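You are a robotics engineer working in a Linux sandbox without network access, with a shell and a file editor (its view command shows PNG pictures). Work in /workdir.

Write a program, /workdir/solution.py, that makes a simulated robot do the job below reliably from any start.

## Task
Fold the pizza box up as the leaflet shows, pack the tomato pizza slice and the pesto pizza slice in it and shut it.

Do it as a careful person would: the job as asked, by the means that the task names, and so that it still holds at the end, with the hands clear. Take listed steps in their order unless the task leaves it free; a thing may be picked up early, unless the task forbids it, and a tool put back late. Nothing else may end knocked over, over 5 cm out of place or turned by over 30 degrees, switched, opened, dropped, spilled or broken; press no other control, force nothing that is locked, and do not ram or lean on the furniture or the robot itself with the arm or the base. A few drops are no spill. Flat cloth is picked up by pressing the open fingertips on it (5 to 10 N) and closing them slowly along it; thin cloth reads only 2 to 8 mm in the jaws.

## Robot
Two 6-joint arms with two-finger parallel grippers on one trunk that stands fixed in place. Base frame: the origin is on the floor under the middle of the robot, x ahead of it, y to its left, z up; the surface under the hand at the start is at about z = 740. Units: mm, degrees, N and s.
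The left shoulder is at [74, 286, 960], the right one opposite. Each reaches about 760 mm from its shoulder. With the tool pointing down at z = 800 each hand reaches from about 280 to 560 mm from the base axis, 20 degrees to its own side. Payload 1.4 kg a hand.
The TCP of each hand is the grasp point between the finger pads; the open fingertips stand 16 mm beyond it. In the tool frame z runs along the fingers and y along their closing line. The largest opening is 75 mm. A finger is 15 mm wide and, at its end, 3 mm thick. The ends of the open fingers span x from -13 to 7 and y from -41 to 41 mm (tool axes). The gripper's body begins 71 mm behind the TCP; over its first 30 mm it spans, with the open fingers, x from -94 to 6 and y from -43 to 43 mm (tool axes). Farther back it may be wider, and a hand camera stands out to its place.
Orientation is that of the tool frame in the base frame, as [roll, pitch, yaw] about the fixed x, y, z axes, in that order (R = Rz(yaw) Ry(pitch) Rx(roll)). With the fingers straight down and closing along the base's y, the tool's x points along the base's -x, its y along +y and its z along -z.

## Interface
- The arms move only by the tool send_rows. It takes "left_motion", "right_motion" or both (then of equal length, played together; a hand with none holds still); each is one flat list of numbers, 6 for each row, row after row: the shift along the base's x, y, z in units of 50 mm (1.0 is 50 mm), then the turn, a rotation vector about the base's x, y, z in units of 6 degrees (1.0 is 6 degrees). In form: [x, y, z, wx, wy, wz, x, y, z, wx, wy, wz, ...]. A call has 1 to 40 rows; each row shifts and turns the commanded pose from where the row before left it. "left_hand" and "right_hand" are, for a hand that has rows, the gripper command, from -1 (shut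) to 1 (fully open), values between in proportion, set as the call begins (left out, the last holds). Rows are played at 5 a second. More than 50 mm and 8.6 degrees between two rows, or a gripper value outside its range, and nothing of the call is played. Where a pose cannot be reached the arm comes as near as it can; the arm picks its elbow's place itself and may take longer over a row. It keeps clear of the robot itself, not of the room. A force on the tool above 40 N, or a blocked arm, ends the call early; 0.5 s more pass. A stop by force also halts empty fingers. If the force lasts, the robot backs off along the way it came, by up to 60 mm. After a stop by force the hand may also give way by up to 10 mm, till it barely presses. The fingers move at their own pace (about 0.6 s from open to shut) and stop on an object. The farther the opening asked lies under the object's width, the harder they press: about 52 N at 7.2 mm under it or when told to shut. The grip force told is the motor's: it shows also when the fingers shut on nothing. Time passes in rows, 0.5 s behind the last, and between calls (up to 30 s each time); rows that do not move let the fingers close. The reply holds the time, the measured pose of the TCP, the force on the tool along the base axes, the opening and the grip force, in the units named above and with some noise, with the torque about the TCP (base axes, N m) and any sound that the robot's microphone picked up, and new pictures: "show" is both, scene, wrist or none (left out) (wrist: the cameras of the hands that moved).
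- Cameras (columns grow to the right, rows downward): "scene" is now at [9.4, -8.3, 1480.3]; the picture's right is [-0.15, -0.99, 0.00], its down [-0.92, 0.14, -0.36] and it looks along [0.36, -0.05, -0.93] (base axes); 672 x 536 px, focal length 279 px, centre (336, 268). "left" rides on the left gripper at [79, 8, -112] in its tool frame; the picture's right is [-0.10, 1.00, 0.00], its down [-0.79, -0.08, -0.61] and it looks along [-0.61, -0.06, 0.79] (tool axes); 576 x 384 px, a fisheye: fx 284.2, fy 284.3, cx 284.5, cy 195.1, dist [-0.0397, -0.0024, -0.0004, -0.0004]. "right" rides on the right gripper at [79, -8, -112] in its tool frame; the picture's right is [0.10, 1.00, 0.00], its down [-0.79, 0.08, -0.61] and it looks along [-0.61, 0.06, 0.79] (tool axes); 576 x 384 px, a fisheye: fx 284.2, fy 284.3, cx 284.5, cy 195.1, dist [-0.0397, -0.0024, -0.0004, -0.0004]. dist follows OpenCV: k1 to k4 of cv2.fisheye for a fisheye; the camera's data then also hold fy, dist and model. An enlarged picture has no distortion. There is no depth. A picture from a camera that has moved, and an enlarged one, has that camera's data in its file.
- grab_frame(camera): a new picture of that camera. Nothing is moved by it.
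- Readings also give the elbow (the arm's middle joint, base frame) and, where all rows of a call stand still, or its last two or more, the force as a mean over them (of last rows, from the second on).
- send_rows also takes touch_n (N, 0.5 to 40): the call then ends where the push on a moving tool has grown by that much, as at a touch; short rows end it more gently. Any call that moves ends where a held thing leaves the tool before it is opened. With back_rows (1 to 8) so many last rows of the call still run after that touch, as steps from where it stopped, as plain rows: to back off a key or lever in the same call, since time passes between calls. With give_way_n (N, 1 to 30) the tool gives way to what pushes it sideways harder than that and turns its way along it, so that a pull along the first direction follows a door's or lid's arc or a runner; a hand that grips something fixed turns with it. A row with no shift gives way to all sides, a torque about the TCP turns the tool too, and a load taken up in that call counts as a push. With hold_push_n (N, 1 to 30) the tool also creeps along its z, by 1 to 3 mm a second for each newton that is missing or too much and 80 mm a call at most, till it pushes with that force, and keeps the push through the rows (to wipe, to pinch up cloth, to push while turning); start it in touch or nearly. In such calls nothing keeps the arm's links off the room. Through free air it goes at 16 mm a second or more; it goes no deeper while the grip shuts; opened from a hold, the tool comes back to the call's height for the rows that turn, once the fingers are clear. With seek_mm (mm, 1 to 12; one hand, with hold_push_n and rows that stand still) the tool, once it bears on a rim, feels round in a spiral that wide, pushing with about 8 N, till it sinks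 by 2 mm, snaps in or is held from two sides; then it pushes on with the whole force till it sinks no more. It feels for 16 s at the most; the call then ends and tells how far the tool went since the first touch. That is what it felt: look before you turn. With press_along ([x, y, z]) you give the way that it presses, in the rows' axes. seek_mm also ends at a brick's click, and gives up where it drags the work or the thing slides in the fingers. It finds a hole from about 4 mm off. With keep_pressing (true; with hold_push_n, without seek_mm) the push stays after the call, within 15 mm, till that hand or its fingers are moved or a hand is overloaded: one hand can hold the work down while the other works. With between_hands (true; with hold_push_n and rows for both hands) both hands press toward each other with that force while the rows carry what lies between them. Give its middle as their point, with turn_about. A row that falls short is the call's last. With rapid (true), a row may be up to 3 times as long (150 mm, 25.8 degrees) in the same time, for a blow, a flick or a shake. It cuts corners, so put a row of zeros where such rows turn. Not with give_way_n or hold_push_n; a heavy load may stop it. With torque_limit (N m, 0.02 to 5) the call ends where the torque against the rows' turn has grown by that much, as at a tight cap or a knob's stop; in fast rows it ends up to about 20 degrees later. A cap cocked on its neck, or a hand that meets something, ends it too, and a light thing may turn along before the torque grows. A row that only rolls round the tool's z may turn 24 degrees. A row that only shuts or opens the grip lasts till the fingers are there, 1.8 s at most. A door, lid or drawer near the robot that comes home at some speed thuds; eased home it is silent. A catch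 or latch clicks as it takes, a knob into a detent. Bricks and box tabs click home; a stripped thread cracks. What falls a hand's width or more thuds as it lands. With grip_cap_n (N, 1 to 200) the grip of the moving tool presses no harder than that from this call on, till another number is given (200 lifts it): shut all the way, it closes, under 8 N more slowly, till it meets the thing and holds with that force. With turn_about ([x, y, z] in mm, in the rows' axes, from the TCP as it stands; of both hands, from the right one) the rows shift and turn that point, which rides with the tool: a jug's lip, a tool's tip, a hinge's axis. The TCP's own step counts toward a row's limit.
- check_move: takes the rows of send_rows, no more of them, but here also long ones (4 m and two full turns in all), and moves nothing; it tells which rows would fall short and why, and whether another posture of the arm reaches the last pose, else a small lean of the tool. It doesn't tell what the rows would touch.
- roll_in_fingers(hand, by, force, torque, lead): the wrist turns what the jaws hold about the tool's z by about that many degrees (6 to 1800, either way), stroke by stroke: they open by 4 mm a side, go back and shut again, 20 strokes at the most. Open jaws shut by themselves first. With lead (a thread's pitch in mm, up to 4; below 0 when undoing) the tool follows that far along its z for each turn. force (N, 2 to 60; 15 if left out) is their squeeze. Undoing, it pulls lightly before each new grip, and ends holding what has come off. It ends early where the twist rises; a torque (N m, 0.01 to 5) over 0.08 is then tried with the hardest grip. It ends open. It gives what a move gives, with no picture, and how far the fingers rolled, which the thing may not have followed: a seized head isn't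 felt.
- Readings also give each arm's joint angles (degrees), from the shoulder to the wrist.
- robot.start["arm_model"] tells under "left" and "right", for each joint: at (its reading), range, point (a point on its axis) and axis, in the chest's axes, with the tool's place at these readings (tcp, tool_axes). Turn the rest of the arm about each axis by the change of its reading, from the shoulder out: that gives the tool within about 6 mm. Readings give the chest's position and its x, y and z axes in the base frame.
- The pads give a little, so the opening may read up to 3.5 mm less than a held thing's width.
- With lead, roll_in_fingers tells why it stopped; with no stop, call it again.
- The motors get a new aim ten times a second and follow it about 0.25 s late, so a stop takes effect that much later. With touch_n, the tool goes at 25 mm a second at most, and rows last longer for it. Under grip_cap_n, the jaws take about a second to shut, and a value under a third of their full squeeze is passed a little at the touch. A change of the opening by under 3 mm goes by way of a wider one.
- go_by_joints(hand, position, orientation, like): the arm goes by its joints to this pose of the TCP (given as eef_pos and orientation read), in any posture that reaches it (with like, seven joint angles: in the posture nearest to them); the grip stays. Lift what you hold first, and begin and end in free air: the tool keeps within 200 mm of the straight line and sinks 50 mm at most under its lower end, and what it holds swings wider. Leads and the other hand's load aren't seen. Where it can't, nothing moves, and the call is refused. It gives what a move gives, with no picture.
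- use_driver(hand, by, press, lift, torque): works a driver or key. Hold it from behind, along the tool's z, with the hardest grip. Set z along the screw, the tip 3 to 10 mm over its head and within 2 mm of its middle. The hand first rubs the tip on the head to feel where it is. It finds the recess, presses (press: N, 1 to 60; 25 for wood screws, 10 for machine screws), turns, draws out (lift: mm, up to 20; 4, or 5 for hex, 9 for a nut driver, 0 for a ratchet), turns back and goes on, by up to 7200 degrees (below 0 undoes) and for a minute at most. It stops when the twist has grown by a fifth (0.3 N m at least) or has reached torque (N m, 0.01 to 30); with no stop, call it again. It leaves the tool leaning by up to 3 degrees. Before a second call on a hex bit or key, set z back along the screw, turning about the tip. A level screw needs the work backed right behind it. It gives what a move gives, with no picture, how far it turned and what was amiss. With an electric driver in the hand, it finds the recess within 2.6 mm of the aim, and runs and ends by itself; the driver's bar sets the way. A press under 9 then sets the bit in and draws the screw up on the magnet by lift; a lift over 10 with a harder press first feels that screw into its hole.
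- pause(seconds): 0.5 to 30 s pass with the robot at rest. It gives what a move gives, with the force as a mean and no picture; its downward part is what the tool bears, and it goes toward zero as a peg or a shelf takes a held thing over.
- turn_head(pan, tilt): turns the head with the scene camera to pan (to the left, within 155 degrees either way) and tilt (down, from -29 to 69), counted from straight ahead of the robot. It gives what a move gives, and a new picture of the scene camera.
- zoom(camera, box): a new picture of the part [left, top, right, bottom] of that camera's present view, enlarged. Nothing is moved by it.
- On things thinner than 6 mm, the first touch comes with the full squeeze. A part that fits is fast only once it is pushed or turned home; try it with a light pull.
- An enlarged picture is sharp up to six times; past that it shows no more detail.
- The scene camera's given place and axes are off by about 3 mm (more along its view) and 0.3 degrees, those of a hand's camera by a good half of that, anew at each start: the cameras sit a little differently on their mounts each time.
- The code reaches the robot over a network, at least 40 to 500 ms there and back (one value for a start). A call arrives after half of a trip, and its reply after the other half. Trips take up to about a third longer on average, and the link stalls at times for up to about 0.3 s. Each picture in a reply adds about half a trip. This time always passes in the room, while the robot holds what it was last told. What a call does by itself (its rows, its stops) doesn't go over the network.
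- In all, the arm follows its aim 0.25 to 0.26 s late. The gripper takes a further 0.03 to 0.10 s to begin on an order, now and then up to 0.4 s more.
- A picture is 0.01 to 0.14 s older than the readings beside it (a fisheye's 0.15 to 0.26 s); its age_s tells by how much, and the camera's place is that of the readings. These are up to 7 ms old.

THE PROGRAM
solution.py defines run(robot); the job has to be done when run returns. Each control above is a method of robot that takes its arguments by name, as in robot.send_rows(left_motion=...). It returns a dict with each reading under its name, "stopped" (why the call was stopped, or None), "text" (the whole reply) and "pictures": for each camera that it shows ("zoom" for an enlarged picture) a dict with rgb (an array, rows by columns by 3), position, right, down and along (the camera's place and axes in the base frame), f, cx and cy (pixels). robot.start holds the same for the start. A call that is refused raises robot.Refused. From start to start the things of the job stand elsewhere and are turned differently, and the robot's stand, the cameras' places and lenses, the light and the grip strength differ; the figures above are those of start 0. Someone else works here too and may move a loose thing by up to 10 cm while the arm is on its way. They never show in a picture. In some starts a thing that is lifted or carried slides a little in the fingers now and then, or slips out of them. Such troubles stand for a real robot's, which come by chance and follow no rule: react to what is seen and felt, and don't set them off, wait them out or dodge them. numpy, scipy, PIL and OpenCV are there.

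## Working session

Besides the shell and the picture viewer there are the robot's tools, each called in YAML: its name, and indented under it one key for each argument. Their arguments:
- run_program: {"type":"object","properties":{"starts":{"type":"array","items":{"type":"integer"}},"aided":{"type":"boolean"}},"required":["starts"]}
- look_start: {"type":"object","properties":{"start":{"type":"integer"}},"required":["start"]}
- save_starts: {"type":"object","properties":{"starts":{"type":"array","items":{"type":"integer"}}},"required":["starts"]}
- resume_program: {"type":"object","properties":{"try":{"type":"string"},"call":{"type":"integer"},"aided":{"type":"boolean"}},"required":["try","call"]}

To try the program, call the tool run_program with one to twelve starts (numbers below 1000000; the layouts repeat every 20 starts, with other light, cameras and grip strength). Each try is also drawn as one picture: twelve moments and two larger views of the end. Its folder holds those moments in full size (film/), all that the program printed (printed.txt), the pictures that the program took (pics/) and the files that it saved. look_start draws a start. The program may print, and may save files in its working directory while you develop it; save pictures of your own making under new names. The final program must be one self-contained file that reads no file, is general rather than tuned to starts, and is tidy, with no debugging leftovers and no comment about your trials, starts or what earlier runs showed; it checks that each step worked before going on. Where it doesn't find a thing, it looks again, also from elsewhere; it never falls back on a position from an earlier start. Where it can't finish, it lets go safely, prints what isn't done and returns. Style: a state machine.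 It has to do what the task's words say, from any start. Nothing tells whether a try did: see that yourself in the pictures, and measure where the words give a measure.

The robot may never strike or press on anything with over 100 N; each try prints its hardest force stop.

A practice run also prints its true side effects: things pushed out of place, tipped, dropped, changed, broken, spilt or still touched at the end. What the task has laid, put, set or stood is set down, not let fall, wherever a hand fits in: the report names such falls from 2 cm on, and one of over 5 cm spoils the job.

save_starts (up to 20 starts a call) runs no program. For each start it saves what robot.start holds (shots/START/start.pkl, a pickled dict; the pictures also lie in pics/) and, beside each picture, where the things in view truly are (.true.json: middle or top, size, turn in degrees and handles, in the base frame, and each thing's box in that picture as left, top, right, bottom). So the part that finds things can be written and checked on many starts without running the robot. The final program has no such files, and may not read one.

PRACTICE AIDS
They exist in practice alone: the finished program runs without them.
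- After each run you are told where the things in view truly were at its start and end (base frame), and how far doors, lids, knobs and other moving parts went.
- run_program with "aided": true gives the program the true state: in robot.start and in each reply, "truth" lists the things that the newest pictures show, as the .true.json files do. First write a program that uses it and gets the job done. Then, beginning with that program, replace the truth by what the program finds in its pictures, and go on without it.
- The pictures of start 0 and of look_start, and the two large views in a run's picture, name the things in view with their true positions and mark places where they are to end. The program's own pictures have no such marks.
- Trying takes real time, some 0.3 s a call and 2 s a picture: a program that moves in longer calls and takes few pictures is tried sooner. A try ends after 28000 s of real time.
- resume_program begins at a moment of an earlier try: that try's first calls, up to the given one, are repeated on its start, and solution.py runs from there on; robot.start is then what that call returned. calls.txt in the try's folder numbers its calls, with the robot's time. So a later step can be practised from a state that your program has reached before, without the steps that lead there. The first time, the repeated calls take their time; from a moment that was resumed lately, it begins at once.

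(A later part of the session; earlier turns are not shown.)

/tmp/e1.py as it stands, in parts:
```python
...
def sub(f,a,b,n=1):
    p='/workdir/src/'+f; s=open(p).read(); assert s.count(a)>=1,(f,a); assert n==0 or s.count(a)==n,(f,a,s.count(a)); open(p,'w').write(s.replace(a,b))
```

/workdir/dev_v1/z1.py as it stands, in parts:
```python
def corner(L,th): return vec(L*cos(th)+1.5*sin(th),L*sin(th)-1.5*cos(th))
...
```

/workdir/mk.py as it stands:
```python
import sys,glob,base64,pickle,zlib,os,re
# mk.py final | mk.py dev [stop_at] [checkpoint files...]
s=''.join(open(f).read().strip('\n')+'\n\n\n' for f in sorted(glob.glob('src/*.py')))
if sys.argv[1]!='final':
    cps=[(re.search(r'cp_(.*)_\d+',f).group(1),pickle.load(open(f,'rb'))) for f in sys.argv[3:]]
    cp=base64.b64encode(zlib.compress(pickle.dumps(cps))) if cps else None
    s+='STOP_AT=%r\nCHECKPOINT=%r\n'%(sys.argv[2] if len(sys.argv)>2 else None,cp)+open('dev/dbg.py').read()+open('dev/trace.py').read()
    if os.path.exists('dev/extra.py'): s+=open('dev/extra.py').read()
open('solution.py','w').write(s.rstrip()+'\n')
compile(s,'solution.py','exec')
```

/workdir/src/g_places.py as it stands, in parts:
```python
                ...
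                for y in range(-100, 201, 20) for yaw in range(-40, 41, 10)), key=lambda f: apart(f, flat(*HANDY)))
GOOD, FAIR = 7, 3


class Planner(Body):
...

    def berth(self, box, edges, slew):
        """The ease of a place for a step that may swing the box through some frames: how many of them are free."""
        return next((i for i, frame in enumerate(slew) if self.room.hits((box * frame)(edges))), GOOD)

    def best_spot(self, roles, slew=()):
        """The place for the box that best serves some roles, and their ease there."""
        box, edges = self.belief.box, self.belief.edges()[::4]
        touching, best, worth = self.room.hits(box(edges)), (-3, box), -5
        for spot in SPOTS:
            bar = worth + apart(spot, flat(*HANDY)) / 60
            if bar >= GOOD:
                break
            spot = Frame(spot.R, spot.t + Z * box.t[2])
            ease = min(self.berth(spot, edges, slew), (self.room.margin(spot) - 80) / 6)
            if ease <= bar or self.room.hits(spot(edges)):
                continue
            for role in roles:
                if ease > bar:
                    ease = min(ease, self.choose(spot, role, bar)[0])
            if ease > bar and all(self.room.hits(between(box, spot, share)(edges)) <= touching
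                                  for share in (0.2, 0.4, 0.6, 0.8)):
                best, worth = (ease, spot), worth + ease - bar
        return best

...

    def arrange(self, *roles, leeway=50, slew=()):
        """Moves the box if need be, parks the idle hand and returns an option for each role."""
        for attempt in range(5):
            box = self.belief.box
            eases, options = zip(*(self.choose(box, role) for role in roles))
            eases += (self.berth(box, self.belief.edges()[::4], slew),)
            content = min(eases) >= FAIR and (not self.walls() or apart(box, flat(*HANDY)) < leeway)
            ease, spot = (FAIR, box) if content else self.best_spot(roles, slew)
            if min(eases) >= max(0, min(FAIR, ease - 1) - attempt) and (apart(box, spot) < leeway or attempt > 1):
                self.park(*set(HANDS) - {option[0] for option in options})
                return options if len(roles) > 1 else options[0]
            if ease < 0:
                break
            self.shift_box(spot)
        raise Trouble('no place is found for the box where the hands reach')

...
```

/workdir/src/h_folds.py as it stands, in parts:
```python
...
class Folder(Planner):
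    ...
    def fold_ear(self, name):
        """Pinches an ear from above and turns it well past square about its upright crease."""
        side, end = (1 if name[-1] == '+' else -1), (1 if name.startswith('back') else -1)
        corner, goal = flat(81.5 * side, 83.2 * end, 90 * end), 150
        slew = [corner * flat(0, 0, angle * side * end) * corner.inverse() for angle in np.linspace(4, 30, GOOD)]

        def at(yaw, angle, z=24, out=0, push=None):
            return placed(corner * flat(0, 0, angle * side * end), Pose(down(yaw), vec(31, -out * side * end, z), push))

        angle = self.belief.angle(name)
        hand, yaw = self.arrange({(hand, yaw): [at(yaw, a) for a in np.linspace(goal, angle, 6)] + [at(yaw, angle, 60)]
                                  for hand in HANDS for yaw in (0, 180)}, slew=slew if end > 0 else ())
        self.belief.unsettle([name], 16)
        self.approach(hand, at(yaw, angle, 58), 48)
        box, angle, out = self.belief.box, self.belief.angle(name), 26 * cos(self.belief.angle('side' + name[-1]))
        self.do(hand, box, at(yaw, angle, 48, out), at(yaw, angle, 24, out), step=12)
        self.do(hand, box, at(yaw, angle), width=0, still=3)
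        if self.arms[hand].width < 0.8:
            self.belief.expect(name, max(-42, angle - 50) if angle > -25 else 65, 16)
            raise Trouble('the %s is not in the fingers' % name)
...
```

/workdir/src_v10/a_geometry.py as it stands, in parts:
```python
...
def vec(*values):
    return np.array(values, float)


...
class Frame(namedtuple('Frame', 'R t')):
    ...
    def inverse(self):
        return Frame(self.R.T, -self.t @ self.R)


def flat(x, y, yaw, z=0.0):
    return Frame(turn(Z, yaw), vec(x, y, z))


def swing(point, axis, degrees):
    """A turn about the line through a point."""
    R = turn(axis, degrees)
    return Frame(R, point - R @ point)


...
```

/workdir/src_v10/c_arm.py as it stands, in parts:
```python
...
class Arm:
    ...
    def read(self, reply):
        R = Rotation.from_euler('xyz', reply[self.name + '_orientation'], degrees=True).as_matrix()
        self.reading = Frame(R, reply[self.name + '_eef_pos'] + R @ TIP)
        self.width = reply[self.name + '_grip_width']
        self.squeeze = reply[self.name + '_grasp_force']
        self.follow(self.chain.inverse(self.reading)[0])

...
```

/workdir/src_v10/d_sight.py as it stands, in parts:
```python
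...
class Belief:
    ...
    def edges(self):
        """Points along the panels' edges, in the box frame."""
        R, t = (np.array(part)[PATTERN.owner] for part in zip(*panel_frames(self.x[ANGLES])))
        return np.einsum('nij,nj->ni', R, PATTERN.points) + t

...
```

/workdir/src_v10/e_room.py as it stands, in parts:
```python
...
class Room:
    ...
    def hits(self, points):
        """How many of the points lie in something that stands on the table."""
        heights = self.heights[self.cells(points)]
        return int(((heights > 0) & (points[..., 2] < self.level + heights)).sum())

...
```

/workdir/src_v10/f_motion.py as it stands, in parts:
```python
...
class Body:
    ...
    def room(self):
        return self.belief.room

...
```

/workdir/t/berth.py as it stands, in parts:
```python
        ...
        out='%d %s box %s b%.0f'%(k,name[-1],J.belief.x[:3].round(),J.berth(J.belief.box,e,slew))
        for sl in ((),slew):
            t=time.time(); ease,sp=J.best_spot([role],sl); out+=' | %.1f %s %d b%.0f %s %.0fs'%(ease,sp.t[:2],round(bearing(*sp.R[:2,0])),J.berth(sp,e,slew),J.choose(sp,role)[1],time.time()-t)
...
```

```bash
cd /workdir; python3 - <<'E'
exec(open('/tmp/e1.py').read())
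sub('g_places.py','''    def berth(self, box, edges, slew):
        """The ease of a place for a step that may swing the box through some frames: how many of them are free."""
        return next((i for i, frame in enumerate(slew) if self.room.hits((box * frame)(edges))), GOOD)

    def best_spot(self, roles, slew=()):
''','''    def berth(self, box, edges):
        """The ease of a place for a step in which the box may slew round a back corner."""
        return next((i // 2 for i, slew in enumerate(SLEWS) if self.room.hits((box * slew)(edges))), GOOD)

    def best_spot(self, roles, slews=False):
''')
sub('g_places.py',"ease = min(self.berth(spot, edges, slew), ","ease = min(self.berth(spot, edges) if slews else GOOD, ")
sub('g_places.py',"def arrange(self, *roles, leeway=50, slew=()):","def arrange(self, *roles, leeway=50, slews=False):")
sub('g_places.py',"eases += (self.berth(box, self.belief.edges()[::4], slew),)","eases += (self.berth(box, self.belief.edges()[::4]) if slews else GOOD,)")
sub('g_places.py',"else self.best_spot(roles, slew)","else self.best_spot(roles, slews)")
sub('g_places.py',"GOOD, FAIR = 7, 3\n","GOOD, FAIR = 7, 3\nSLEWS = [swing(vec(81.5 * side, 83.2, 0), Z, angle * side) for angle in np.linspace(5, 23, GOOD) for side in (1, -1)]\n")
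sub('h_folds.py',"slew=slew if end > 0 else ())","slews=end > 0)")
sub('h_folds.py',"""        slew = [corner * flat(0, 0, angle * side * end) * corner.inverse() for angle in np.linspace(4, 30, GOOD)]
""","")
E
python3 mk.py dev
sed -i '/^        slew=/d; s/e,slew)/e)/g; s/in ((),slew)/in (False,True)/' t/berth.py
cd t; (timeout 280 python3 berth.py 0 > /tmp/b0 2>&1 &  timeout 280 python3 berth.py 1 > /tmp/b1 2>&1; wait); sort -n /tmp/b0 /tmp/b1 | grep -v "b[3-7] |"; sed -n 84,88p ../src/a_geometry.py
```

```text
2 + box [311. 164.  -3.] b2 | 7.0 [345. 160.] 0 b1 ('left', 180) 0s | 7.0 [330. 180.] 0 b7 ('left', 180) 0s
2 - box [311. 164.  -3.] b2 | 7.0 [345. 160.] -10 b1 ('left', 0) 0s | 7.0 [360. 180.] -10 b7 ('left', 0) 0s
4 + box [310. 164.  -2.] b0 | 7.0 [345. 160.] 0 b0 ('left', 180) 0s | 7.0 [345. 200.] 0 b7 ('left', 180) 0s
4 - box [310. 164.  -2.] b0 | 7.0 [375. 160.] 0 b0 ('left', 0) 0s | 7.0 [345. 200.] -10 b7 ('left', 0) 0s
7 + box [340. 103.  -4.] b0 | 7.0 [345. 100.] 10 b0 ('left', 180) 0s | 7.0 [300. 160.] -10 b7 ('left', 180) 0s
7 - box [340. 103.  -4.] b0 | 7.0 [360. 120.] 0 b0 ('left', 0) 0s | 6.8 [300. 220.] -20 b7 ('left', 0) 0s
8 + box [357. 123.   1.] b1 | 7.0 [345. 120.] 0 b0 ('left', 180) 0s | 7.0 [330. 140.] 0 b7 ('left', 180) 0s
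8 - box [357. 123.   1.] b1 | 7.0 [360. 120.] 0 b0 ('left', 0) 0s | 6.0 [330. 140.] -10 b6 ('left', 0) 0s
9 + box [380. 131.   2.] b0 | 7.0 [345. 140.] 0 b0 ('left', 180) 0s | 7.0 [345. 180.] 0 b7 ('left', 180) 0s
9 - box [380. 131.   2.] b0 | 7.0 [360. 140.] 0 b0 ('left', 0) 0s | 7.0 [360. 180.] 0 b7 ('left', 0) 0s
10 + box [383. 100.   1.] b1 | 7.0 [345. 100.] 0 b5 ('left', 180) 0s | 7.0 [330. 120.] -10 b7 ('left', 180) 0s
10 - box [383. 100.   1.] b1 | 7.0 [345. 100.] -10 b4 ('left', 0) 0s | 6.8 [330. 120.] -10 b7 ('left', 0) 0s
15 + box [361. 103.  -9.] b0 | 7.0 [345. 100.] 0 b0 ('left', 180) 0s | 7.0 [345. 220.] 10 b7 ('left', 180) 0s
15 - box [361. 103.  -9.] b0 | 7.0 [345. 100.] -10 b1 ('left', 0) 0s | 7.0 [345. 220.] -20 b7 ('left', 0) 0s
16 + box [326. 107.  -3.] b2 | 7.0 [345. 100.] 0 b0 ('left', 180) 0s | 7.0 [345. 140.] 10 b7 ('left', 180) 0s
16 - box [326. 107.  -3.] b2 | 7.0 [345. 100.] -10 b2 ('left', 0) 0s | 7.0 [345. 160.] -10 b7 ('left', 0) 0s
def swing(point, axis, degrees):
    """A turn about the line through a point."""
    R = turn(axis, degrees)
    return Frame(R, point - R @ point)
```

```bash
cd /workdir; python3 mk.py dev; cd t; timeout 500 python3 smoke.py 6 2>&1 | tail -5; FAIL=0.01 timeout 300 python3 smoke.py 9 2>&1 | tail -8
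```

```text
3:survey 6:calibrate 78:side_walls 117:ears 195:front_wall 368:lid_edges 382:back_wall 422:packing 452:shut 
start 6 calls 452 9s
3:survey 6:calibrate 66:recover 69:survey 73:calibrate 107:side_walls 152:ears 235:front_wall 394:recover 397:survey 401:calibrate 425:lid_edges 445:back_wall 485:packing 522:shut 
side_walls: the arm stopped: in row 1: force
lid_edges: the arm stopped: in row 1: force
start 9 calls 522 12s
```

run_program:
  starts: [61,62,64,65,66,67,68,69,70,74,75,76]
  aided: true

```text
start 61: the program ran to its end; ended at 1566 s after 573 calls; force stops 1, the hardest at 40 N; side effects: none; picture: runs/101_start61/film.png
truly, at the start (base frame, mm): pizza box middle [470.0, 170.0, 741.0], turned 14.0 degrees; tomato pizza slice middle [509.0, -116.0, 763.0], turned 141.0 degrees; pizza box inside top [470.0, 171.0, 743.0], turned 14.0 degrees; pesto pizza slice middle [442.0, -190.0, 763.0], turned 134.0 degrees; pizza box left lid wing middle [332.0, 350.0, 741.0], turned to 0.0 degrees (shut 90.0, open 0.0); pizza box lid flap middle [399.0, 462.0, 741.0], turned to 0.0 degrees (shut 90.0, open 0.0); pizza box lid middle [421.0, 369.0, 741.0], turned to 0.0 degrees (shut 90.0, open 0.0); pizza box left back ear middle [348.0, 247.0, 741.0], turned to 0.0 degrees (shut 90.0, open 0.0); pizza box right lid wing middle [509.0, 393.0, 741.0], turned to 0.0 degrees (shut 90.0, open 0.0); pizza box back wall middle [445.0, 272.0, 741.0], turned to -0.0 degrees (shut 90.0, open 0.0); beaker ring middle [407.0, -739.0, 748.0], turned -82.0 degrees; pizza box right back ear middle [542.0, 295.0, 741.0], turned to 0.0 degrees (shut 90.0, open 0.0); pizza box left side middle [373.0, 146.0, 741.0], turned to 0.0 degrees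 (shut 90.0, open 0.0); slim beaker middle [550.0, -690.0, 796.0], turned -90.0 degrees; serving board middle [476.0, -153.0, 746.0], turned 138.0 degrees
truly, at the end (base frame, mm): pizza box middle [386.0, 119.0, 741.0], turned -10.0 degrees; tomato pizza slice middle [509.0, -116.0, 763.0], turned 141.0 degrees; pizza box inside top [387.0, 120.0, 743.0], turned -10.0 degrees; pesto pizza slice middle [442.0, -190.0, 763.0], turned 134.0 degrees; pizza box left side middle [305.0, 132.0, 760.0], turned to 86.5 degrees (shut 90.0, open 0.0); pizza box left back ear middle [340.0, 212.0, 761.0], turned to 86.9 degrees (shut 90.0, open 0.0); pizza box right back ear middle [462.0, 192.0, 762.0], turned to 85.8 degrees (shut 90.0, open 0.0); pizza box back wall middle [404.0, 222.0, 741.0], turned to 0.0 degrees (shut 90.0, open 0.0); pizza box right side middle [469.0, 104.0, 760.0], turned to 83.1 degrees (shut 90.0, open 0.0); pizza box inner wall middle [366.0, 0.0, 772.0], turned to 64.6 degrees (shut 90.0, open 0.0); pizza box right front ear middle [432.0, 26.0, 762.0], turned to 88.5 degrees (shut 90.0, open 0.0); pizza box left front ear middle [313.0, 46.0, 761.0], turned to 89.3 degrees (shut 90.0, open 0.0); pizza box front wall middle [369.0, 15.0, 746.0], turned to 13.4 degrees (shut 90.0, open 0.0); pizza box wall top middle [365.0, -5.0, 753.0], turned to 33.2 degrees (shut 90.0, open 0.0); pizza box lid middle [421.0, 321.0, 741.0], turned to -0.0 degrees (shut 90.0, open 0.0); pizza box left lid wing middle [332.0, 339.0, 742.0], turned to 0.1 degrees (shut 90.0, open 0.0)
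truly, parts that move: pizza box left lid wing turns from 90 (shut) to 0 (open) degrees: 0 at the start, 0 to 0.1 on the way, 0.1 at the end; pizza box lid flap turns from 90 (shut) to 0 (open) degrees: 0 at the start, 0 to 0 on the way, 0 at the end; pizza box lid turns from 90 (shut) to 0 (open) degrees: 0 at the start, -0.2 to 0.2 on the way, -0 at the end; pizza box left back ear turns from 90 (shut) to 0 (open) degrees: 0 at the start, -26.4 to 146.6 on the way, 86.9 at the end; pizza box right lid wing turns from 90 (shut) to 0 (open) degrees: 0 at the start, 0 to 0.2 on the way, 0.1 at the end; pizza box back wall turns from 90 (shut) to 0 (open) degrees: -0 at the start, -0.6 to 0.8 on the way, 0 at the end; pizza box right back ear turns from 90 (shut) to 0 (open) degrees: 0 at the start, -8.2 to 144.8 on the way, 85.8 at the end; pizza box left side turns from 90 (shut) to 0 (open) degrees: 0 at the start, 0 to 145.2 on the way, 86.5 at the end
front_wall: the front wall has not stayed rolled in
front_wall: the front wall has not stayed rolled in
front_wall: the front wall has not stayed rolled in
front_wall: the front wall has not stayed rolled in
front_wall: the front wall has not stayed rolled in
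front_wall: the front wall has not stayed rolled in
front_wall: the front wall has not stayed rolled in
Not done: the front wall is not rolled in with its tabs home; the wings and the flap of the lid are not folded; the back wall is not up; the slices are not both packed; the lid is not shut.

start 62: the program ran to its end; ended at 1423 s after 542 calls; force stops 0; side effects: none; picture: runs/101_start62/film.png
truly, at the start (base frame, mm): pizza box middle [384.0, 166.0, 741.0], turned 21.0 degrees; tomato pizza slice middle [326.0, -122.0, 763.0], turned 117.0 degrees; pizza box inside top [383.0, 168.0, 743.0], turned 21.0 degrees; pesto pizza slice middle [234.0, -162.0, 763.0], turned 110.0 degrees; serving board middle [280.0, -142.0, 746.0], turned 114.0 degrees; pizza box back wall middle [347.0, 265.0, 741.0], turned to -0.0 degrees (shut 90.0, open 0.0); pizza box right back ear middle [441.0, 299.0, 741.0], turned to 0.0 degrees (shut 90.0, open 0.0); pizza box right side middle [478.0, 201.0, 741.0], turned to 0.0 degrees (shut 90.0, open 0.0); pizza box lid middle [312.0, 358.0, 741.0], turned to 0.0 degrees (shut 90.0, open 0.0); pizza box left back ear middle [254.0, 229.0, 741.0], turned to 0.0 degrees (shut 90.0, open 0.0); pizza box right lid wing middle [396.0, 393.0, 741.0], turned to 0.0 degrees (shut 90.0, open 0.0); pizza box left front ear middle [327.0, 32.0, 741.0], turned to 0.0 degrees (shut 90.0, open 0.0); pizza box left side middle [290.0, 131.0, 741.0], turned to 0.0 degrees (shut 90.0, open 0.0); pizza box left lid wing middle [226.0, 329.0, 741.0], turned to 0.0 degrees (shut 90.0, open 0.0); pizza box inner wall middle [436.0, 27.0, 741.0], turned to 0.0 degrees (shut 90.0, open 0.0); pizza box front wall middle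 [421.0, 67.0, 741.0], turned to -0.0 degrees (shut 90.0, open 0.0)
truly, at the end (base frame, mm): pizza box middle [350.0, 102.0, 741.0], turned 10.0 degrees; tomato pizza slice middle [381.0, 111.0, 754.0], turned 100.0 degrees; pizza box inside top [349.0, 104.0, 743.0], turned 10.0 degrees; pesto pizza slice middle [311.0, 98.0, 754.0], turned 100.0 degrees; slim beaker middle [400.0, -640.0, 796.0], turned -90.0 degrees; beaker ring middle [257.0, -689.0, 748.0], turned -82.0 degrees; spacer tube middle [430.0, -750.0, 790.0], turned -90.0 degrees; pizza box back wall middle [334.0, 188.0, 760.0], turned to 86.5 degrees (shut 90.0, open 0.0); pizza box left back ear middle [276.0, 173.0, 760.0], turned to 89.2 degrees (shut 90.0, open 0.0); pizza box right back ear middle [395.0, 195.0, 760.0], turned to 89.2 degrees (shut 90.0, open 0.0); serving board middle [280.0, -142.0, 746.0], turned 114.0 degrees
truly, parts that move: pizza box back wall turns from 90 (shut) to 0 (open) degrees: -0 at the start, -0.4 to 90.7 on the way, 86.5 at the end; pizza box right back ear turns from 90 (shut) to 0 (open) degrees: 0 at the start, -35.9 to 144.6 on the way, 89.2 at the end; pizza box right side turns from 90 (shut) to 0 (open) degrees: 0 at the start, 0 to 148 on the way, 89.5 at the end; pizza box lid turns from 90 (shut) to 0 (open) degrees: 0 at the start, -0.5 to 96 on the way, 95.8 at the end; pizza box left back ear turns from 90 (shut) to 0 (open) degrees: 0 at the start, -23 to 147.8 on the way, 89.2 at the end; pizza box right lid wing turns from 90 (shut) to 0 (open) degrees: 0 at the start, 0 to 162.4 on the way, 95.4 at the end; pizza box left front ear turns from 90 (shut) to 0 (open) degrees: 0 at the start, -23 to 148.9 on the way, 89.5 at the end;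 pizza box left side turns from 90 (shut) to 0 (open) degrees: 0 at the start, 0 to 144 on the way, 89.5 at the end

start 64: the program ran to its end; ended at 1628 s after 597 calls; force stops 0; side effects: none; picture: runs/101_start64/film.png
truly, at the start (base frame, mm): pizza box middle [445.0, 216.0, 741.0], turned 2.0 degrees; tomato pizza slice middle [338.0, -87.0, 763.0], turned -154.0 degrees; pizza box inside top [444.0, 218.0, 743.0], turned 2.0 degrees; pesto pizza slice middle [377.0, -179.0, 763.0], turned -161.0 degrees; serving board middle [358.0, -133.0, 746.0], turned -157.0 degrees; pizza box left side middle [344.0, 213.0, 741.0], turned to 0.0 degrees (shut 90.0, open 0.0); pizza box left front ear middle [348.0, 107.0, 741.0], turned to 0.0 degrees (shut 90.0, open 0.0); pizza box front wall middle [448.0, 111.0, 741.0], turned to -0.0 degrees (shut 90.0, open 0.0); pizza box wall top middle [448.0, 89.0, 741.0], turned to 0.0 degrees (shut 90.0, open 0.0); pizza box left back ear middle [342.0, 318.0, 741.0], turned to 0.0 degrees (shut 90.0, open 0.0); pizza box inner wall middle [449.0, 68.0, 741.0], turned to 0.0 degrees (shut 90.0, open 0.0); pizza box back wall middle [441.0, 322.0, 741.0], turned to -0.0 degrees (shut 90.0, open 0.0); pizza box right side middle [545.0, 219.0, 741.0], turned to 0.0 degrees (shut 90.0, open 0.0); pizza box right front ear middle [548.0, 114.0, 741.0], turned to 0.0 degrees (shut 90.0, open 0.0); pizza box right back ear middle [541.0, 324.0, 741.0], turned to 0.0 degrees (shut 90.0, open 0.0); pizza box left lid wing middle [347.0, 421.0, 741.0], turned to 0.0 degrees (shut 90.0, open 0.0)
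truly, at the end (base frame, mm): pizza box middle [345.0, 140.0, 741.0], turned 1.0 degrees; tomato pizza slice middle [304.0, 139.0, 754.0], turned -91.0 degrees; pizza box inside top [345.0, 142.0, 743.0], turned 1.0 degrees; pesto pizza slice middle [383.0, 143.0, 754.0], turned -90.0 degrees; beaker ring middle [307.0, -689.0, 748.0], turned -82.0 degrees; slim beaker middle [450.0, -640.0, 796.0], turned -90.0 degrees; pizza box left back ear middle [284.0, 222.0, 759.0], turned to 89.3 degrees (shut 90.0, open 0.0); pizza box back wall middle [343.0, 228.0, 760.0], turned to 86.5 degrees (shut 90.0, open 0.0); pizza box right back ear middle [404.0, 225.0, 760.0], turned to 89.2 degrees (shut 90.0, open 0.0); spacer tube middle [480.0, -750.0, 790.0], turned -90.0 degrees; pizza box left lid wing middle [268.0, 144.0, 761.0], turned to 89.4 degrees (shut 90.0, open 0.0); pizza box lid middle [345.0, 147.0, 775.0], turned to 95.8 degrees (shut 90.0, open 0.0); pizza box left side middle [264.0, 139.0, 760.0], turned to 90.8 degrees (shut 90.0, open 0.0); serving board middle [358.0, -133.0, 746.0], turned -157.0 degrees
truly, parts that move: pizza box left side turns from 90 (shut) to 0 (open) degrees: 0 at the start, 0 to 148.9 on the way, 90.8 at the end; pizza box left front ear turns from 90 (shut) to 0 (open) degrees: 0 at the start, -38.2 to 149.6 on the way, 89.5 at the end; pizza box front wall turns from 90 (shut) to 0 (open) degrees: -0 at the start, -0.1 to 90.7 on the way, 89.3 at the end; pizza box wall top turns from 90 (shut) to 0 (open) degrees: 0 at the start, 0 to 98.4 on the way, 81 at the end; pizza box left back ear turns from 90 (shut) to 0 (open) degrees: 0 at the start, -38.2 to 148.3 on the way, 89.3 at the end; pizza box inner wall turns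 from 90 (shut) to 0 (open) degrees: 0 at the start, -0.2 to 111.5 on the way, 97.8 at the end; pizza box back wall turns from 90 (shut) to 0 (open) degrees: -0 at the start, -0.5 to 90.7 on the way, 86.5 at the end; pizza box right side turns from 90 (shut) to 0 (open) degrees: 0 at the start, 0 to 144 on the way, 89.6 at the end
shut: no place is found for the box where the hands reach

start 65: the program ran to its end; ended at 1574 s after 606 calls; force stops 0; side effects: none; picture: runs/101_start65/film.png
truly, at the start (base frame, mm): pizza box middle [324.0, 276.0, 741.0], turned 33.0 degrees; tomato pizza slice middle [334.0, -157.0, 763.0], turned -57.0 degrees; pizza box inside top [323.0, 278.0, 743.0], turned 33.0 degrees; pesto pizza slice middle [421.0, -108.0, 763.0], turned -64.0 degrees; pizza box back wall middle [266.0, 364.0, 741.0], turned to -0.0 degrees (shut 90.0, open 0.0); pizza box right side middle [407.0, 332.0, 741.0], turned to 0.0 degrees (shut 90.0, open 0.0); pizza box right back ear middle [349.0, 419.0, 741.0], turned to 0.0 degrees (shut 90.0, open 0.0); pizza box left side middle [240.0, 221.0, 741.0], turned to 0.0 degrees (shut 90.0, open 0.0); pizza box left back ear middle [183.0, 309.0, 741.0], turned to 0.0 degrees (shut 90.0, open 0.0); pizza box front wall middle [382.0, 189.0, 741.0], turned to -0.0 degrees (shut 90.0, open 0.0); pizza box lid middle [211.0, 448.0, 741.0], turned to 0.0 degrees (shut 90.0, open 0.0); pizza box right front ear middle [465.0, 243.0, 741.0], turned to 0.0 degrees (shut 90.0, open 0.0); pizza box wall top middle [394.0, 170.0, 741.0], turned to 0.0 degrees (shut 90.0, open 0.0); pizza box right lid wing middle [285.0, 500.0, 741.0], turned to 0.0 degrees (shut 90.0, open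 0.0); pizza box left front ear middle [299.0, 133.0, 741.0], turned to 0.0 degrees (shut 90.0, open 0.0); pizza box inner wall middle [406.0, 152.0, 741.0], turned to 0.0 degrees (shut 90.0, open 0.0)
truly, at the end (base frame, mm): pizza box middle [346.0, 121.0, 741.0], turned 1.0 degrees; tomato pizza slice middle [304.0, 122.0, 754.0], turned 88.0 degrees; pizza box inside top [346.0, 123.0, 743.0], turned 1.0 degrees; pesto pizza slice middle [385.0, 129.0, 754.0], turned 90.0 degrees; slim beaker middle [400.0, -690.0, 796.0], turned -90.0 degrees; beaker ring middle [257.0, -739.0, 748.0], turned -82.0 degrees; pizza box left back ear middle [284.0, 204.0, 760.0], turned to 89.2 degrees (shut 90.0, open 0.0); pizza box back wall middle [344.0, 209.0, 760.0], turned to 86.4 degrees (shut 90.0, open 0.0); spacer tube middle [430.0, -800.0, 790.0], turned -90.0 degrees; pizza box right back ear middle [404.0, 206.0, 760.0], turned to 89.2 degrees (shut 90.0, open 0.0); pizza box left lid wing middle [269.0, 125.0, 761.0], turned to 89.4 degrees (shut 90.0, open 0.0); pizza box left side middle [264.0, 120.0, 760.0], turned to 89.7 degrees (shut 90.0, open 0.0); pizza box lid middle [346.0, 129.0, 775.0], turned to 95.9 degrees (shut 90.0, open 0.0)
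truly, parts that move: pizza box back wall turns from 90 (shut) to 0 (open) degrees: -0 at the start, -0.6 to 90.7 on the way, 86.4 at the end; pizza box right side turns from 90 (shut) to 0 (open) degrees: 0 at the start, 0 to 145.4 on the way, 89.6 at the end; pizza box right back ear turns from 90 (shut) to 0 (open) degrees: 0 at the start, -21.9 to 131.1 on the way, 89.2 at the end; pizza box left side turns from 90 (shut) to 0 (open) degrees: 0 at the start, 0 to 146.2 on the way, 89.7 at the end; pizza box left back ear turns from 90 (shut) to 0 (open) degrees: 0 at the start, -27.9 to 134.3 on the way, 89.2 at the end; pizza box front wall turns from 90 (shut) to 0 (open) degrees: -0 at the start, -0 to 90.7 on the way, 89.2 at the end; pizza box lid turns from 90 (shut) to 0 (open) degrees: 0 at the start, -0.8 to 96.1 on the way, 95.9 at the end; pizza box right front ear turns from 90 (shut) to 0 (open) degrees: 0 at the start, -21.5 to 148.8 on the way, 89.8 at the end

start 66: the program ran to its end; ended at 1398 s after 504 calls; force stops 1, the hardest at 40 N; side effects: none; picture: runs/101_start66/film.png
truly, at the start (base frame, mm): pizza box middle [356.0, 120.0, 741.0], turned 1.0 degrees; tomato pizza slice middle [458.0, -245.0, 763.0], turned -113.0 degrees; pizza box inside top [356.0, 122.0, 743.0], turned 1.0 degrees; pesto pizza slice middle [547.0, -290.0, 763.0], turned -120.0 degrees; pizza box left side middle [256.0, 119.0, 741.0], turned to 0.0 degrees (shut 90.0, open 0.0); pizza box front wall middle [358.0, 15.0, 741.0], turned to -0.0 degrees (shut 90.0, open 0.0); pizza box left front ear middle [258.0, 13.0, 741.0], turned to 0.0 degrees (shut 90.0, open 0.0); pizza box wall top middle [358.0, -7.0, 741.0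], turned to 0.0 degrees (shut 90.0, open 0.0); pizza box back wall middle [354.0, 226.0, 741.0], turned to -0.0 degrees (shut 90.0, open 0.0); pizza box left back ear middle [255.0, 223.0, 741.0], turned to 0.0 degrees (shut 90.0, open 0.0); pizza box inner wall middle [358.0, -28.0, 741.0], turned to 0.0 degrees (shut 90.0, open 0.0); pizza box right side middle [456.0, 122.0, 741.0], turned to 0.0 degrees (shut 90.0, open 0.0); pizza box right front ear middle [457.0, 16.0, 741.0], turned to 0.0 degrees (shut 90.0, open 0.0); pizza box right back ear middle [454.0, 226.0, 741.0], turned to 0.0 degrees (shut 90.0, open 0.0); slim beaker middle [400.0, -790.0, 796.0], turned -90.0 degrees; pizza box lid middle [353.0, 326.0, 741.0], turned to 0.0 degrees (shut 90.0, open 0.0)
truly, at the end (base frame, mm): pizza box middle [340.0, 103.0, 741.0], turned 0.0 degrees; tomato pizza slice middle [303.0, 102.0, 754.0], turned -89.0 degrees; pizza box inside top [340.0, 105.0, 743.0], turned 0.0 degrees; pesto pizza slice middle [377.0, 116.0, 754.0], turned -90.0 degrees; slim beaker middle [400.0, -790.0, 796.0], turned -90.0 degrees; pizza box left back ear middle [280.0, 187.0, 760.0], turned to 89.2 degrees (shut 90.0, open 0.0); pizza box back wall middle [340.0, 191.0, 760.0], turned to 86.4 degrees (shut 90.0, open 0.0); beaker ring middle [256.0, -839.0, 748.0], turned -82.0 degrees; pizza box right back ear middle [400.0, 187.0, 760.0], turned to 89.2 degrees (shut 90.0, open 0.0); serving board middle [503.0, -267.0, 746.0], turned -116.0 degrees; pizza box left lid wing middle [263.0, 108.0, 761.0], turned to 89.3 degrees (shut 90.0, open 0.0)
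truly, parts that move: pizza box left side turns from 90 (shut) to 0 (open) degrees: 0 at the start, 0 to 148.7 on the way, 89.5 at the end; pizza box front wall turns from 90 (shut) to 0 (open) degrees: -0 at the start, -0.1 to 90.7 on the way, 89.2 at the end; pizza box left front ear turns from 90 (shut) to 0 (open) degrees: 0 at the start, -38.8 to 149 on the way, 89.5 at the end; pizza box wall top turns from 90 (shut) to 0 (open) degrees: 0 at the start, 0 to 98.3 on the way, 81 at the end; pizza box back wall turns from 90 (shut) to 0 (open) degrees: -0 at the start, -0.9 to 90.7 on the way, 86.4 at the end; pizza box left back ear turns from 90 (shut) to 0 (open) degrees: 0 at the start, -38.8 to 148.2 on the way, 89.2 at the end; pizza box inner wall turns from 90 (shut) to 0 (open) degrees: 0 at the start, -0.3 to 109.5 on the way, 97.7 at the end; pizza box right side turns from 90 (shut) to 0 (open) degrees: 0 at the start, 0 to 150.9 on the way, 89.8 at the end

start 67: the program ran to its end; ended at 1458 s after 536 calls; force stops 1, the hardest at 40 N; side effects: none; picture: runs/101_start67/film.png
truly, at the start (base frame, mm): pizza box middle [250.0, 49.0, 741.0], turned -23.0 degrees; tomato pizza slice middle [309.0, -332.0, 763.0], turned 17.0 degrees; pizza box inside top [251.0, 51.0, 743.0], turned -23.0 degrees; pesto pizza slice middle [286.0, -235.0, 763.0], turned 10.0 degrees; pizza box lid flap middle [367.0, 327.0, 741.0], turned to 0.0 degrees (shut 90.0, open 0.0); serving board middle [297.0, -283.0, 746.0], turned 14.0 degrees; pizza box left lid wing middle [247.0, 276.0, 741.0], turned to 0.0 degrees (shut 90.0, open 0.0); pizza box lid middle [330.0, 239.0, 741.0], turned to 0.0 degrees (shut 90.0, open 0.0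); pizza box right lid wing middle [415.0, 206.0, 741.0], turned to 0.0 degrees (shut 90.0, open 0.0); pizza box right front ear middle [302.0, -87.0, 741.0], turned to 0.0 degrees (shut 90.0, open 0.0); pizza box left back ear middle [199.0, 184.0, 741.0], turned to 0.0 degrees (shut 90.0, open 0.0); pizza box inner wall middle [193.0, -88.0, 741.0], turned to 0.0 degrees (shut 90.0, open 0.0); pizza box wall top middle [201.0, -68.0, 741.0], turned to 0.0 degrees (shut 90.0, open 0.0); pizza box back wall middle [291.0, 146.0, 741.0], turned to -0.0 degrees (shut 90.0, open 0.0); pizza box front wall middle [210.0, -48.0, 741.0], turned to -0.0 degrees (shut 90.0, open 0.0); pizza box right back ear middle [383.0, 107.0, 741.0], turned to 0.0 degrees (shut 90.0, open 0.0)
truly, at the end (base frame, mm): pizza box middle [344.0, 97.0, 741.0], turned 0.0 degrees; tomato pizza slice middle [383.0, 99.0, 754.0], turned 88.0 degrees; pizza box inside top [344.0, 99.0, 743.0], turned 0.0 degrees; pesto pizza slice middle [305.0, 101.0, 754.0], turned 89.0 degrees; serving board middle [298.0, -283.0, 746.0], turned 14.0 degrees; slim beaker middle [400.0, -790.0, 796.0], turned -90.0 degrees; pizza box left back ear middle [283.0, 180.0, 760.0], turned to 89.2 degrees (shut 90.0, open 0.0); pizza box back wall middle [344.0, 185.0, 760.0], turned to 87.0 degrees (shut 90.0, open 0.0); beaker ring middle [257.0, -839.0, 748.0], turned -82.0 degrees; pizza box right back ear middle [404.0, 180.0, 760.0], turned to 89.2 degrees (shut 90.0, open 0.0)
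truly, parts that move: pizza box lid flap turns from 90 (shut) to 0 (open) degrees: 0 at the start, 0 to 118.5 on the way, 84.1 at the end; pizza box left lid wing turns from 90 (shut) to 0 (open) degrees: 0 at the start, 0 to 159.2 on the way, 89.6 at the end; pizza box lid turns from 90 (shut) to 0 (open) degrees: 0 at the start, -0.6 to 95.3 on the way, 95.3 at the end; pizza box right lid wing turns from 90 (shut) to 0 (open) degrees: 0 at the start, 0 to 159.5 on the way, 93.5 at the end; pizza box right front ear turns from 90 (shut) to 0 (open) degrees: 0 at the start, -41.3 to 145 on the way, 89.5 at the end; pizza box left back ear turns from 90 (shut) to 0 (open) degrees: 0 at the start, -14.5 to 148.2 on the way, 89.2 at the end; pizza box inner wall turns from 90 (shut) to 0 (open) degrees: 0 at the start, -0.7 to 110.6 on the way, 98.4 at the end; pizza box wall top turns from 90 (shut) to 0 (open) degrees: 0 at the start, 0 to 98.2 on the way, 80.4 at the end
front_wall: the front wall has not stayed rolled in

start 68: the program ran to its end; ended at 1451 s after 499 calls; force stops 1, the hardest at 40 N; side effects: none; picture: runs/101_start68/film.png
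truly, at the start (base frame, mm): pizza box middle [290.0, 194.0, 741.0], turned 49.0 degrees; tomato pizza slice middle [433.0, -151.0, 763.0], turned -104.0 degrees; pizza box inside top [289.0, 195.0, 743.0], turned 49.0 degrees; pesto pizza slice middle [529.0, -180.0, 763.0], turned -111.0 degrees; pizza box front wall middle [369.0, 124.0, 741.0], turned to -0.0 degrees (shut 90.0, open 0.0); pizza box left front ear middle [304.0, 49.0, 741.0], turned to 0.0 degrees (shut 90.0, open 0.0); pizza box wall top middle [386.0, 110.0, 741.0], turned to 0.0 degrees (shut 90.0, open 0.0); pizza box left side middle [224.0, 118.0, 741.0], turned to 0.0 degrees (shut 90.0, open 0.0); pizza box inner wall middle [402.0, 96.0, 741.0], turned to 0.0 degrees (shut 90.0, open 0.0); pizza box right front ear middle [436.0, 199.0, 741.0], turned to 0.0 degrees (shut 90.0, open 0.0); pizza box right side middle [356.0, 269.0, 741.0], turned to 0.0 degrees (shut 90.0, open 0.0); pizza box back wall middle [211.0, 263.0, 741.0], turned to -0.0 degrees (shut 90.0, open 0.0); pizza box left back ear middle [146.0, 188.0, 741.0], turned to 0.0 degrees (shut 90.0, open 0.0); pizza box right back ear middle [277.0, 338.0, 741.0], turned to 0.0 degrees (shut 90.0, open 0.0); slim beaker middle [400.0, -690.0, 796.0], turned -90.0 degrees; pizza box lid middle [136.0, 329.0, 741.0], turned to -0.0 degrees (shut 90.0, open 0.0)
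truly, at the end (base frame, mm): pizza box middle [347.0, 105.0, 741.0], turned 1.0 degrees; tomato pizza slice middle [313.0, 103.0, 754.0], turned -88.0 degrees; pizza box inside top [347.0, 106.0, 743.0], turned 1.0 degrees; pesto pizza slice middle [386.0, 108.0, 754.0], turned -89.0 degrees; slim beaker middle [400.0, -690.0, 796.0], turned -90.0 degrees; beaker ring middle [257.0, -739.0, 748.0], turned -82.0 degrees; pizza box left back ear middle [285.0, 187.0, 760.0], turned to 89.2 degrees (shut 90.0, open 0.0); pizza box back wall middle [345.0, 192.0, 760.0], turned to 86.3 degrees (shut 90.0, open 0.0); spacer tube middle [430.0, -800.0, 790.0], turned -90.0 degrees; pizza box right back ear middle [405.0, 189.0, 760.0], turned to 89.2 degrees (shut 90.0, open 0.0); leaflet middle [616.0, 362.0, 873.0], turned -84.0 degrees
truly, parts that move: pizza box front wall turns from 90 (shut) to 0 (open) degrees: -0 at the start, -0 to 90.7 on the way, 89.2 at the end; pizza box left front ear turns from 90 (shut) to 0 (open) degrees: 0 at the start, -13.7 to 148.3 on the way, 89.5 at the end; pizza box wall top turns from 90 (shut) to 0 (open) degrees: 0 at the start, 0 to 98.6 on the way, 81.3 at the end; pizza box left side turns from 90 (shut) to 0 (open) degrees: 0 at the start, 0 to 142.5 on the way, 89.6 at the end; pizza box inner wall turns from 90 (shut) to 0 (open) degrees: 0 at the start, -0.1 to 112 on the way, 97.4 at the end; pizza box right front ear turns from 90 (shut) to 0 (open) degrees: 0 at the start, -46.1 to 148.6 on the way, 89.5 at the end; pizza box right side turns from 90 (shut) to 0 (open) degrees: 0 at the start, 0 to 150.1 on the way, 90.5 at the end; pizza box back wall turns from 90 (shut) to 0 (open) degrees: -0 at the start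, -1.1 to 90.7 on the way, 86.3 at the end
front_wall: the front wall has not stayed rolled in

start 69: the program ran to its end; ended at 1383 s after 499 calls; force stops 2, the hardest at 40 N; side effects: none; picture: runs/101_start69/film.png
truly, at the start (base frame, mm): pizza box middle [283.0, 131.0, 741.0], turned 10.0 degrees; tomato pizza slice middle [291.0, -133.0, 763.0], turned -141.0 degrees; pizza box inside top [283.0, 133.0, 743.0], turned 10.0 degrees; pesto pizza slice middle [350.0, -213.0, 763.0], turned -148.0 degrees; serving board middle [321.0, -173.0, 746.0], turned -144.0 degrees; pizza box right side middle [382.0, 148.0, 741.0], turned to 0.0 degrees (shut 90.0, open 0.0); pizza box inner wall middle [309.0, -16.0, 741.0], turned to 0.0 degrees (shut 90.0, open 0.0); pizza box front wall middle [301.0, 27.0, 741.0], turned to -0.0 degrees (shut 90.0, open 0.0); pizza box wall top middle [305.0, 6.0, 741.0], turned to 0.0 degrees (shut 90.0, open 0.0); pizza box right front ear middle [400.0, 44.0, 741.0], turned to 0.0 degrees (shut 90.0, open 0.0); pizza box back wall middle [265.0, 235.0, 741.0], turned to -0.0 degrees (shut 90.0, open 0.0); pizza box left side middle [184.0, 114.0, 741.0], turned to 0.0 degrees (shut 90.0, open 0.0); pizza box right back ear middle [363.0, 251.0, 741.0], turned to 0.0 degrees (shut 90.0, open 0.0); pizza box left front ear middle [203.0, 9.0, 741.0], turned to 0.0 degrees (shut 90.0, open 0.0); pizza box left back ear middle [167.0, 217.0, 741.0], turned to 0.0 degrees (shut 90.0, open 0.0); pizza box lid middle [248.0, 333.0, 741.0], turned to 0.0 degrees (shut 90.0, open 0.0)
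truly, at the end (base frame, mm): pizza box middle [307.0, 121.0, 741.0], turned 2.0 degrees; tomato pizza slice middle [291.0, -133.0, 763.0], turned -141.0 degrees; pizza box inside top [307.0, 123.0, 743.0], turned 2.0 degrees; pesto pizza slice middle [350.0, -214.0, 763.0], turned -148.0 degrees; pizza box right side middle [389.0, 123.0, 760.0], turned to 87.8 degrees (shut 90.0, open 0.0); pizza box back wall middle [304.0, 226.0, 741.0], turned to -0.0 degrees (shut 90.0, open 0.0); pizza box right back ear middle [391.0, 227.0, 760.0], turned to -13.6 degrees (shut 90.0, open 0.0); pizza box left side middle [207.0, 118.0, 742.0], turned to 0.5 degrees (shut 90.0, open 0.0); pizza box left back ear middle [204.0, 222.0, 742.0], turned to 0.5 degrees (shut 90.0, open 0.0); pizza box front wall middle [310.0, 16.0, 742.0], turned to 0.3 degrees (shut 90.0, open 0.0); pizza box right front ear middle [397.0, 18.0, 760.0], turned to -13.6 degrees (shut 90.0, open 0.0); pizza box lid middle [301.0, 326.0, 741.0], turned to 0.0 degrees (shut 90.0, open 0.0); pizza box wall top middle [311.0, -6.0, 742.0], turned to 0.3 degrees (shut 90.0, open 0.0); pizza box right lid wing middle [391.0, 331.0, 742.0], turned to 0.3 degrees (shut 90.0, open 0.0); pizza box left lid wing middle [210.0, 326.0, 742.0], turned to 0.0 degrees (shut 90.0, open 0.0); pizza box left front ear middle [210.0, 12.0, 742.0], turned to 0.4 degrees (shut 90.0, open 0.0)
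truly, parts that move: pizza box right side turns from 90 (shut) to 0 (open) degrees: 0 at the start, 0 to 147 on the way, 87.8 at the end; pizza box inner wall turns from 90 (shut) to 0 (open) degrees: 0 at the start, 0 to 0.3 on the way, 0.2 at the end; pizza box front wall turns from 90 (shut) to 0 (open) degrees: -0 at the start, -0 to 1 on the way, 0.3 at the end; pizza box wall top turns from 90 (shut) to 0 (open) degrees: 0 at the start, 0 to 0.4 on the way, 0.3 at the end; pizza box right front ear turns from 90 (shut) to 0 (open) degrees: 0 at the start, -31 to 0 on the way, -13.6 at the end; pizza box back wall turns from 90 (shut) to 0 (open) degrees: -0 at the start, -0 to 0.3 on the way, -0 at the end; pizza box left side turns from 90 (shut) to 0 (open) degrees: 0 at the start, 0 to 0.8 on the way, 0.5 at the end; pizza box right back ear turns from 90 (shut) to 0 (open) degrees: 0 at the start, -31 to 0.2 on the way, -13.6 at the end
side_walls: no place is found for the box where the hands reach
side_walls: no place is found for the box where the hands reach
side_walls: no place is found for the box where the hands reach
side_walls: no place is found for the box where the hands reach
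side_walls: the side+ does not stay up
side_walls: no place is found for the box where the hands reach
side_walls: no place is found for the box where the hands reach
Not done: the side walls are not up; the ears are not folded in; the front wall is not rolled in with its tabs home; the wings and the flap of the lid are not folded; the back wall is not up; the slices are not both packed; the lid is not shut.

start 70: the program ran to its end; ended at 1620 s after 594 calls; force stops 0; side effects: none; picture: runs/101_start70/film.png
truly, at the start (base frame, mm): pizza box middle [303.0, 47.0, 741.0], turned -16.0 degrees; tomato pizza slice middle [360.0, -261.0, 763.0], turned 93.0 degrees; pizza box inside top [304.0, 49.0, 743.0], turned -16.0 degrees; pesto pizza slice middle [260.0, -262.0, 763.0], turned 86.0 degrees; pizza box left side middle [207.0, 74.0, 741.0], turned to 0.0 degrees (shut 90.0, open 0.0); pizza box front wall middle [274.0, -54.0, 741.0], turned to -0.0 degrees (shut 90.0, open 0.0); pizza box back wall middle [332.0, 148.0, 741.0], turned to -0.0 degrees (shut 90.0, open 0.0); pizza box left back ear middle [236.0, 175.0, 741.0], turned to 0.0 degrees (shut 90.0, open 0.0); pizza box left front ear middle [178.0, -27.0, 741.0], turned to 0.0 degrees (shut 90.0, open 0.0); pizza box right side middle [400.0, 19.0, 741.0], turned to 0.0 degrees (shut 90.0, open 0.0); pizza box wall top middle [268.0, -75.0, 741.0], turned to 0.0 degrees (shut 90.0, open 0.0); pizza box inner wall middle [263.0, -96.0, 741.0], turned to 0.0 degrees (shut 90.0, open 0.0); pizza box right back ear middle [428.0, 120.0, 741.0], turned to 0.0 degrees (shut 90.0, open 0.0); pizza box right front ear middle [370.0, -82.0, 741.0], turned to 0.0 degrees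 (shut 90.0, open 0.0); serving board middle [310.0, -261.0, 746.0], turned 90.0 degrees; pizza box lid middle [360.0, 244.0, 741.0], turned to 0.0 degrees (shut 90.0, open 0.0)
truly, at the end (base frame, mm): pizza box middle [343.0, 120.0, 741.0], turned 2.0 degrees; tomato pizza slice middle [380.0, 125.0, 754.0], turned 93.0 degrees; pizza box inside top [343.0, 122.0, 743.0], turned 2.0 degrees; pesto pizza slice middle [308.0, 120.0, 754.0], turned 92.0 degrees; serving board middle [311.0, -261.0, 746.0], turned 90.0 degrees; pizza box left back ear middle [280.0, 201.0, 760.0], turned to 89.2 degrees (shut 90.0, open 0.0); pizza box back wall middle [340.0, 208.0, 760.0], turned to 86.5 degrees (shut 90.0, open 0.0); pizza box right back ear middle [400.0, 206.0, 760.0], turned to 89.2 degrees (shut 90.0, open 0.0); slim beaker middle [400.0, -840.0, 796.0], turned -90.0 degrees; pizza box left lid wing middle [266.0, 122.0, 761.0], turned to 90.3 degrees (shut 90.0, open 0.0); pizza box lid middle [343.0, 128.0, 775.0], turned to 95.8 degrees (shut 90.0, open 0.0); pizza box left side middle [262.0, 117.0, 760.0], turned to 89.6 degrees (shut 90.0, open 0.0); beaker ring middle [256.0, -889.0, 748.0], turned -82.0 degrees
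truly, parts that move: pizza box left side turns from 90 (shut) to 0 (open) degrees: 0 at the start, 0 to 146.3 on the way, 89.6 at the end; pizza box front wall turns from 90 (shut) to 0 (open) degrees: -0 at the start, -0.1 to 90.7 on the way, 89.2 at the end; pizza box back wall turns from 90 (shut) to 0 (open) degrees: -0 at the start, -0.9 to 90.7 on the way, 86.5 at the end; pizza box left back ear turns from 90 (shut) to 0 (open) degrees: 0 at the start, -28 to 147.7 on the way, 89.2 at the end; pizza box left front ear turns from 90 (shut) to 0 (open) degrees: 0 at the start, -28 to 149.1 on the way, 89.5 at the end; pizza box right side turns from 90 (shut) to 0 (open) degrees: 0 at the start, 0 to 149.1 on the way, 89.5 at the end; pizza box wall top turns from 90 (shut) to 0 (open) degrees: 0 at the start, 0 to 98.4 on the way, 81.1 at the end; pizza box inner wall turns from 90 (shut) to 0 (open) degrees: 0 at the start, -1.4 to 110.5 on the way, 97.6 at the end

start 74: the program ran to its end; ended at 1633 s after 634 calls; force stops 1, the hardest at 40 N; side effects: none; picture: runs/101_start74/film.png
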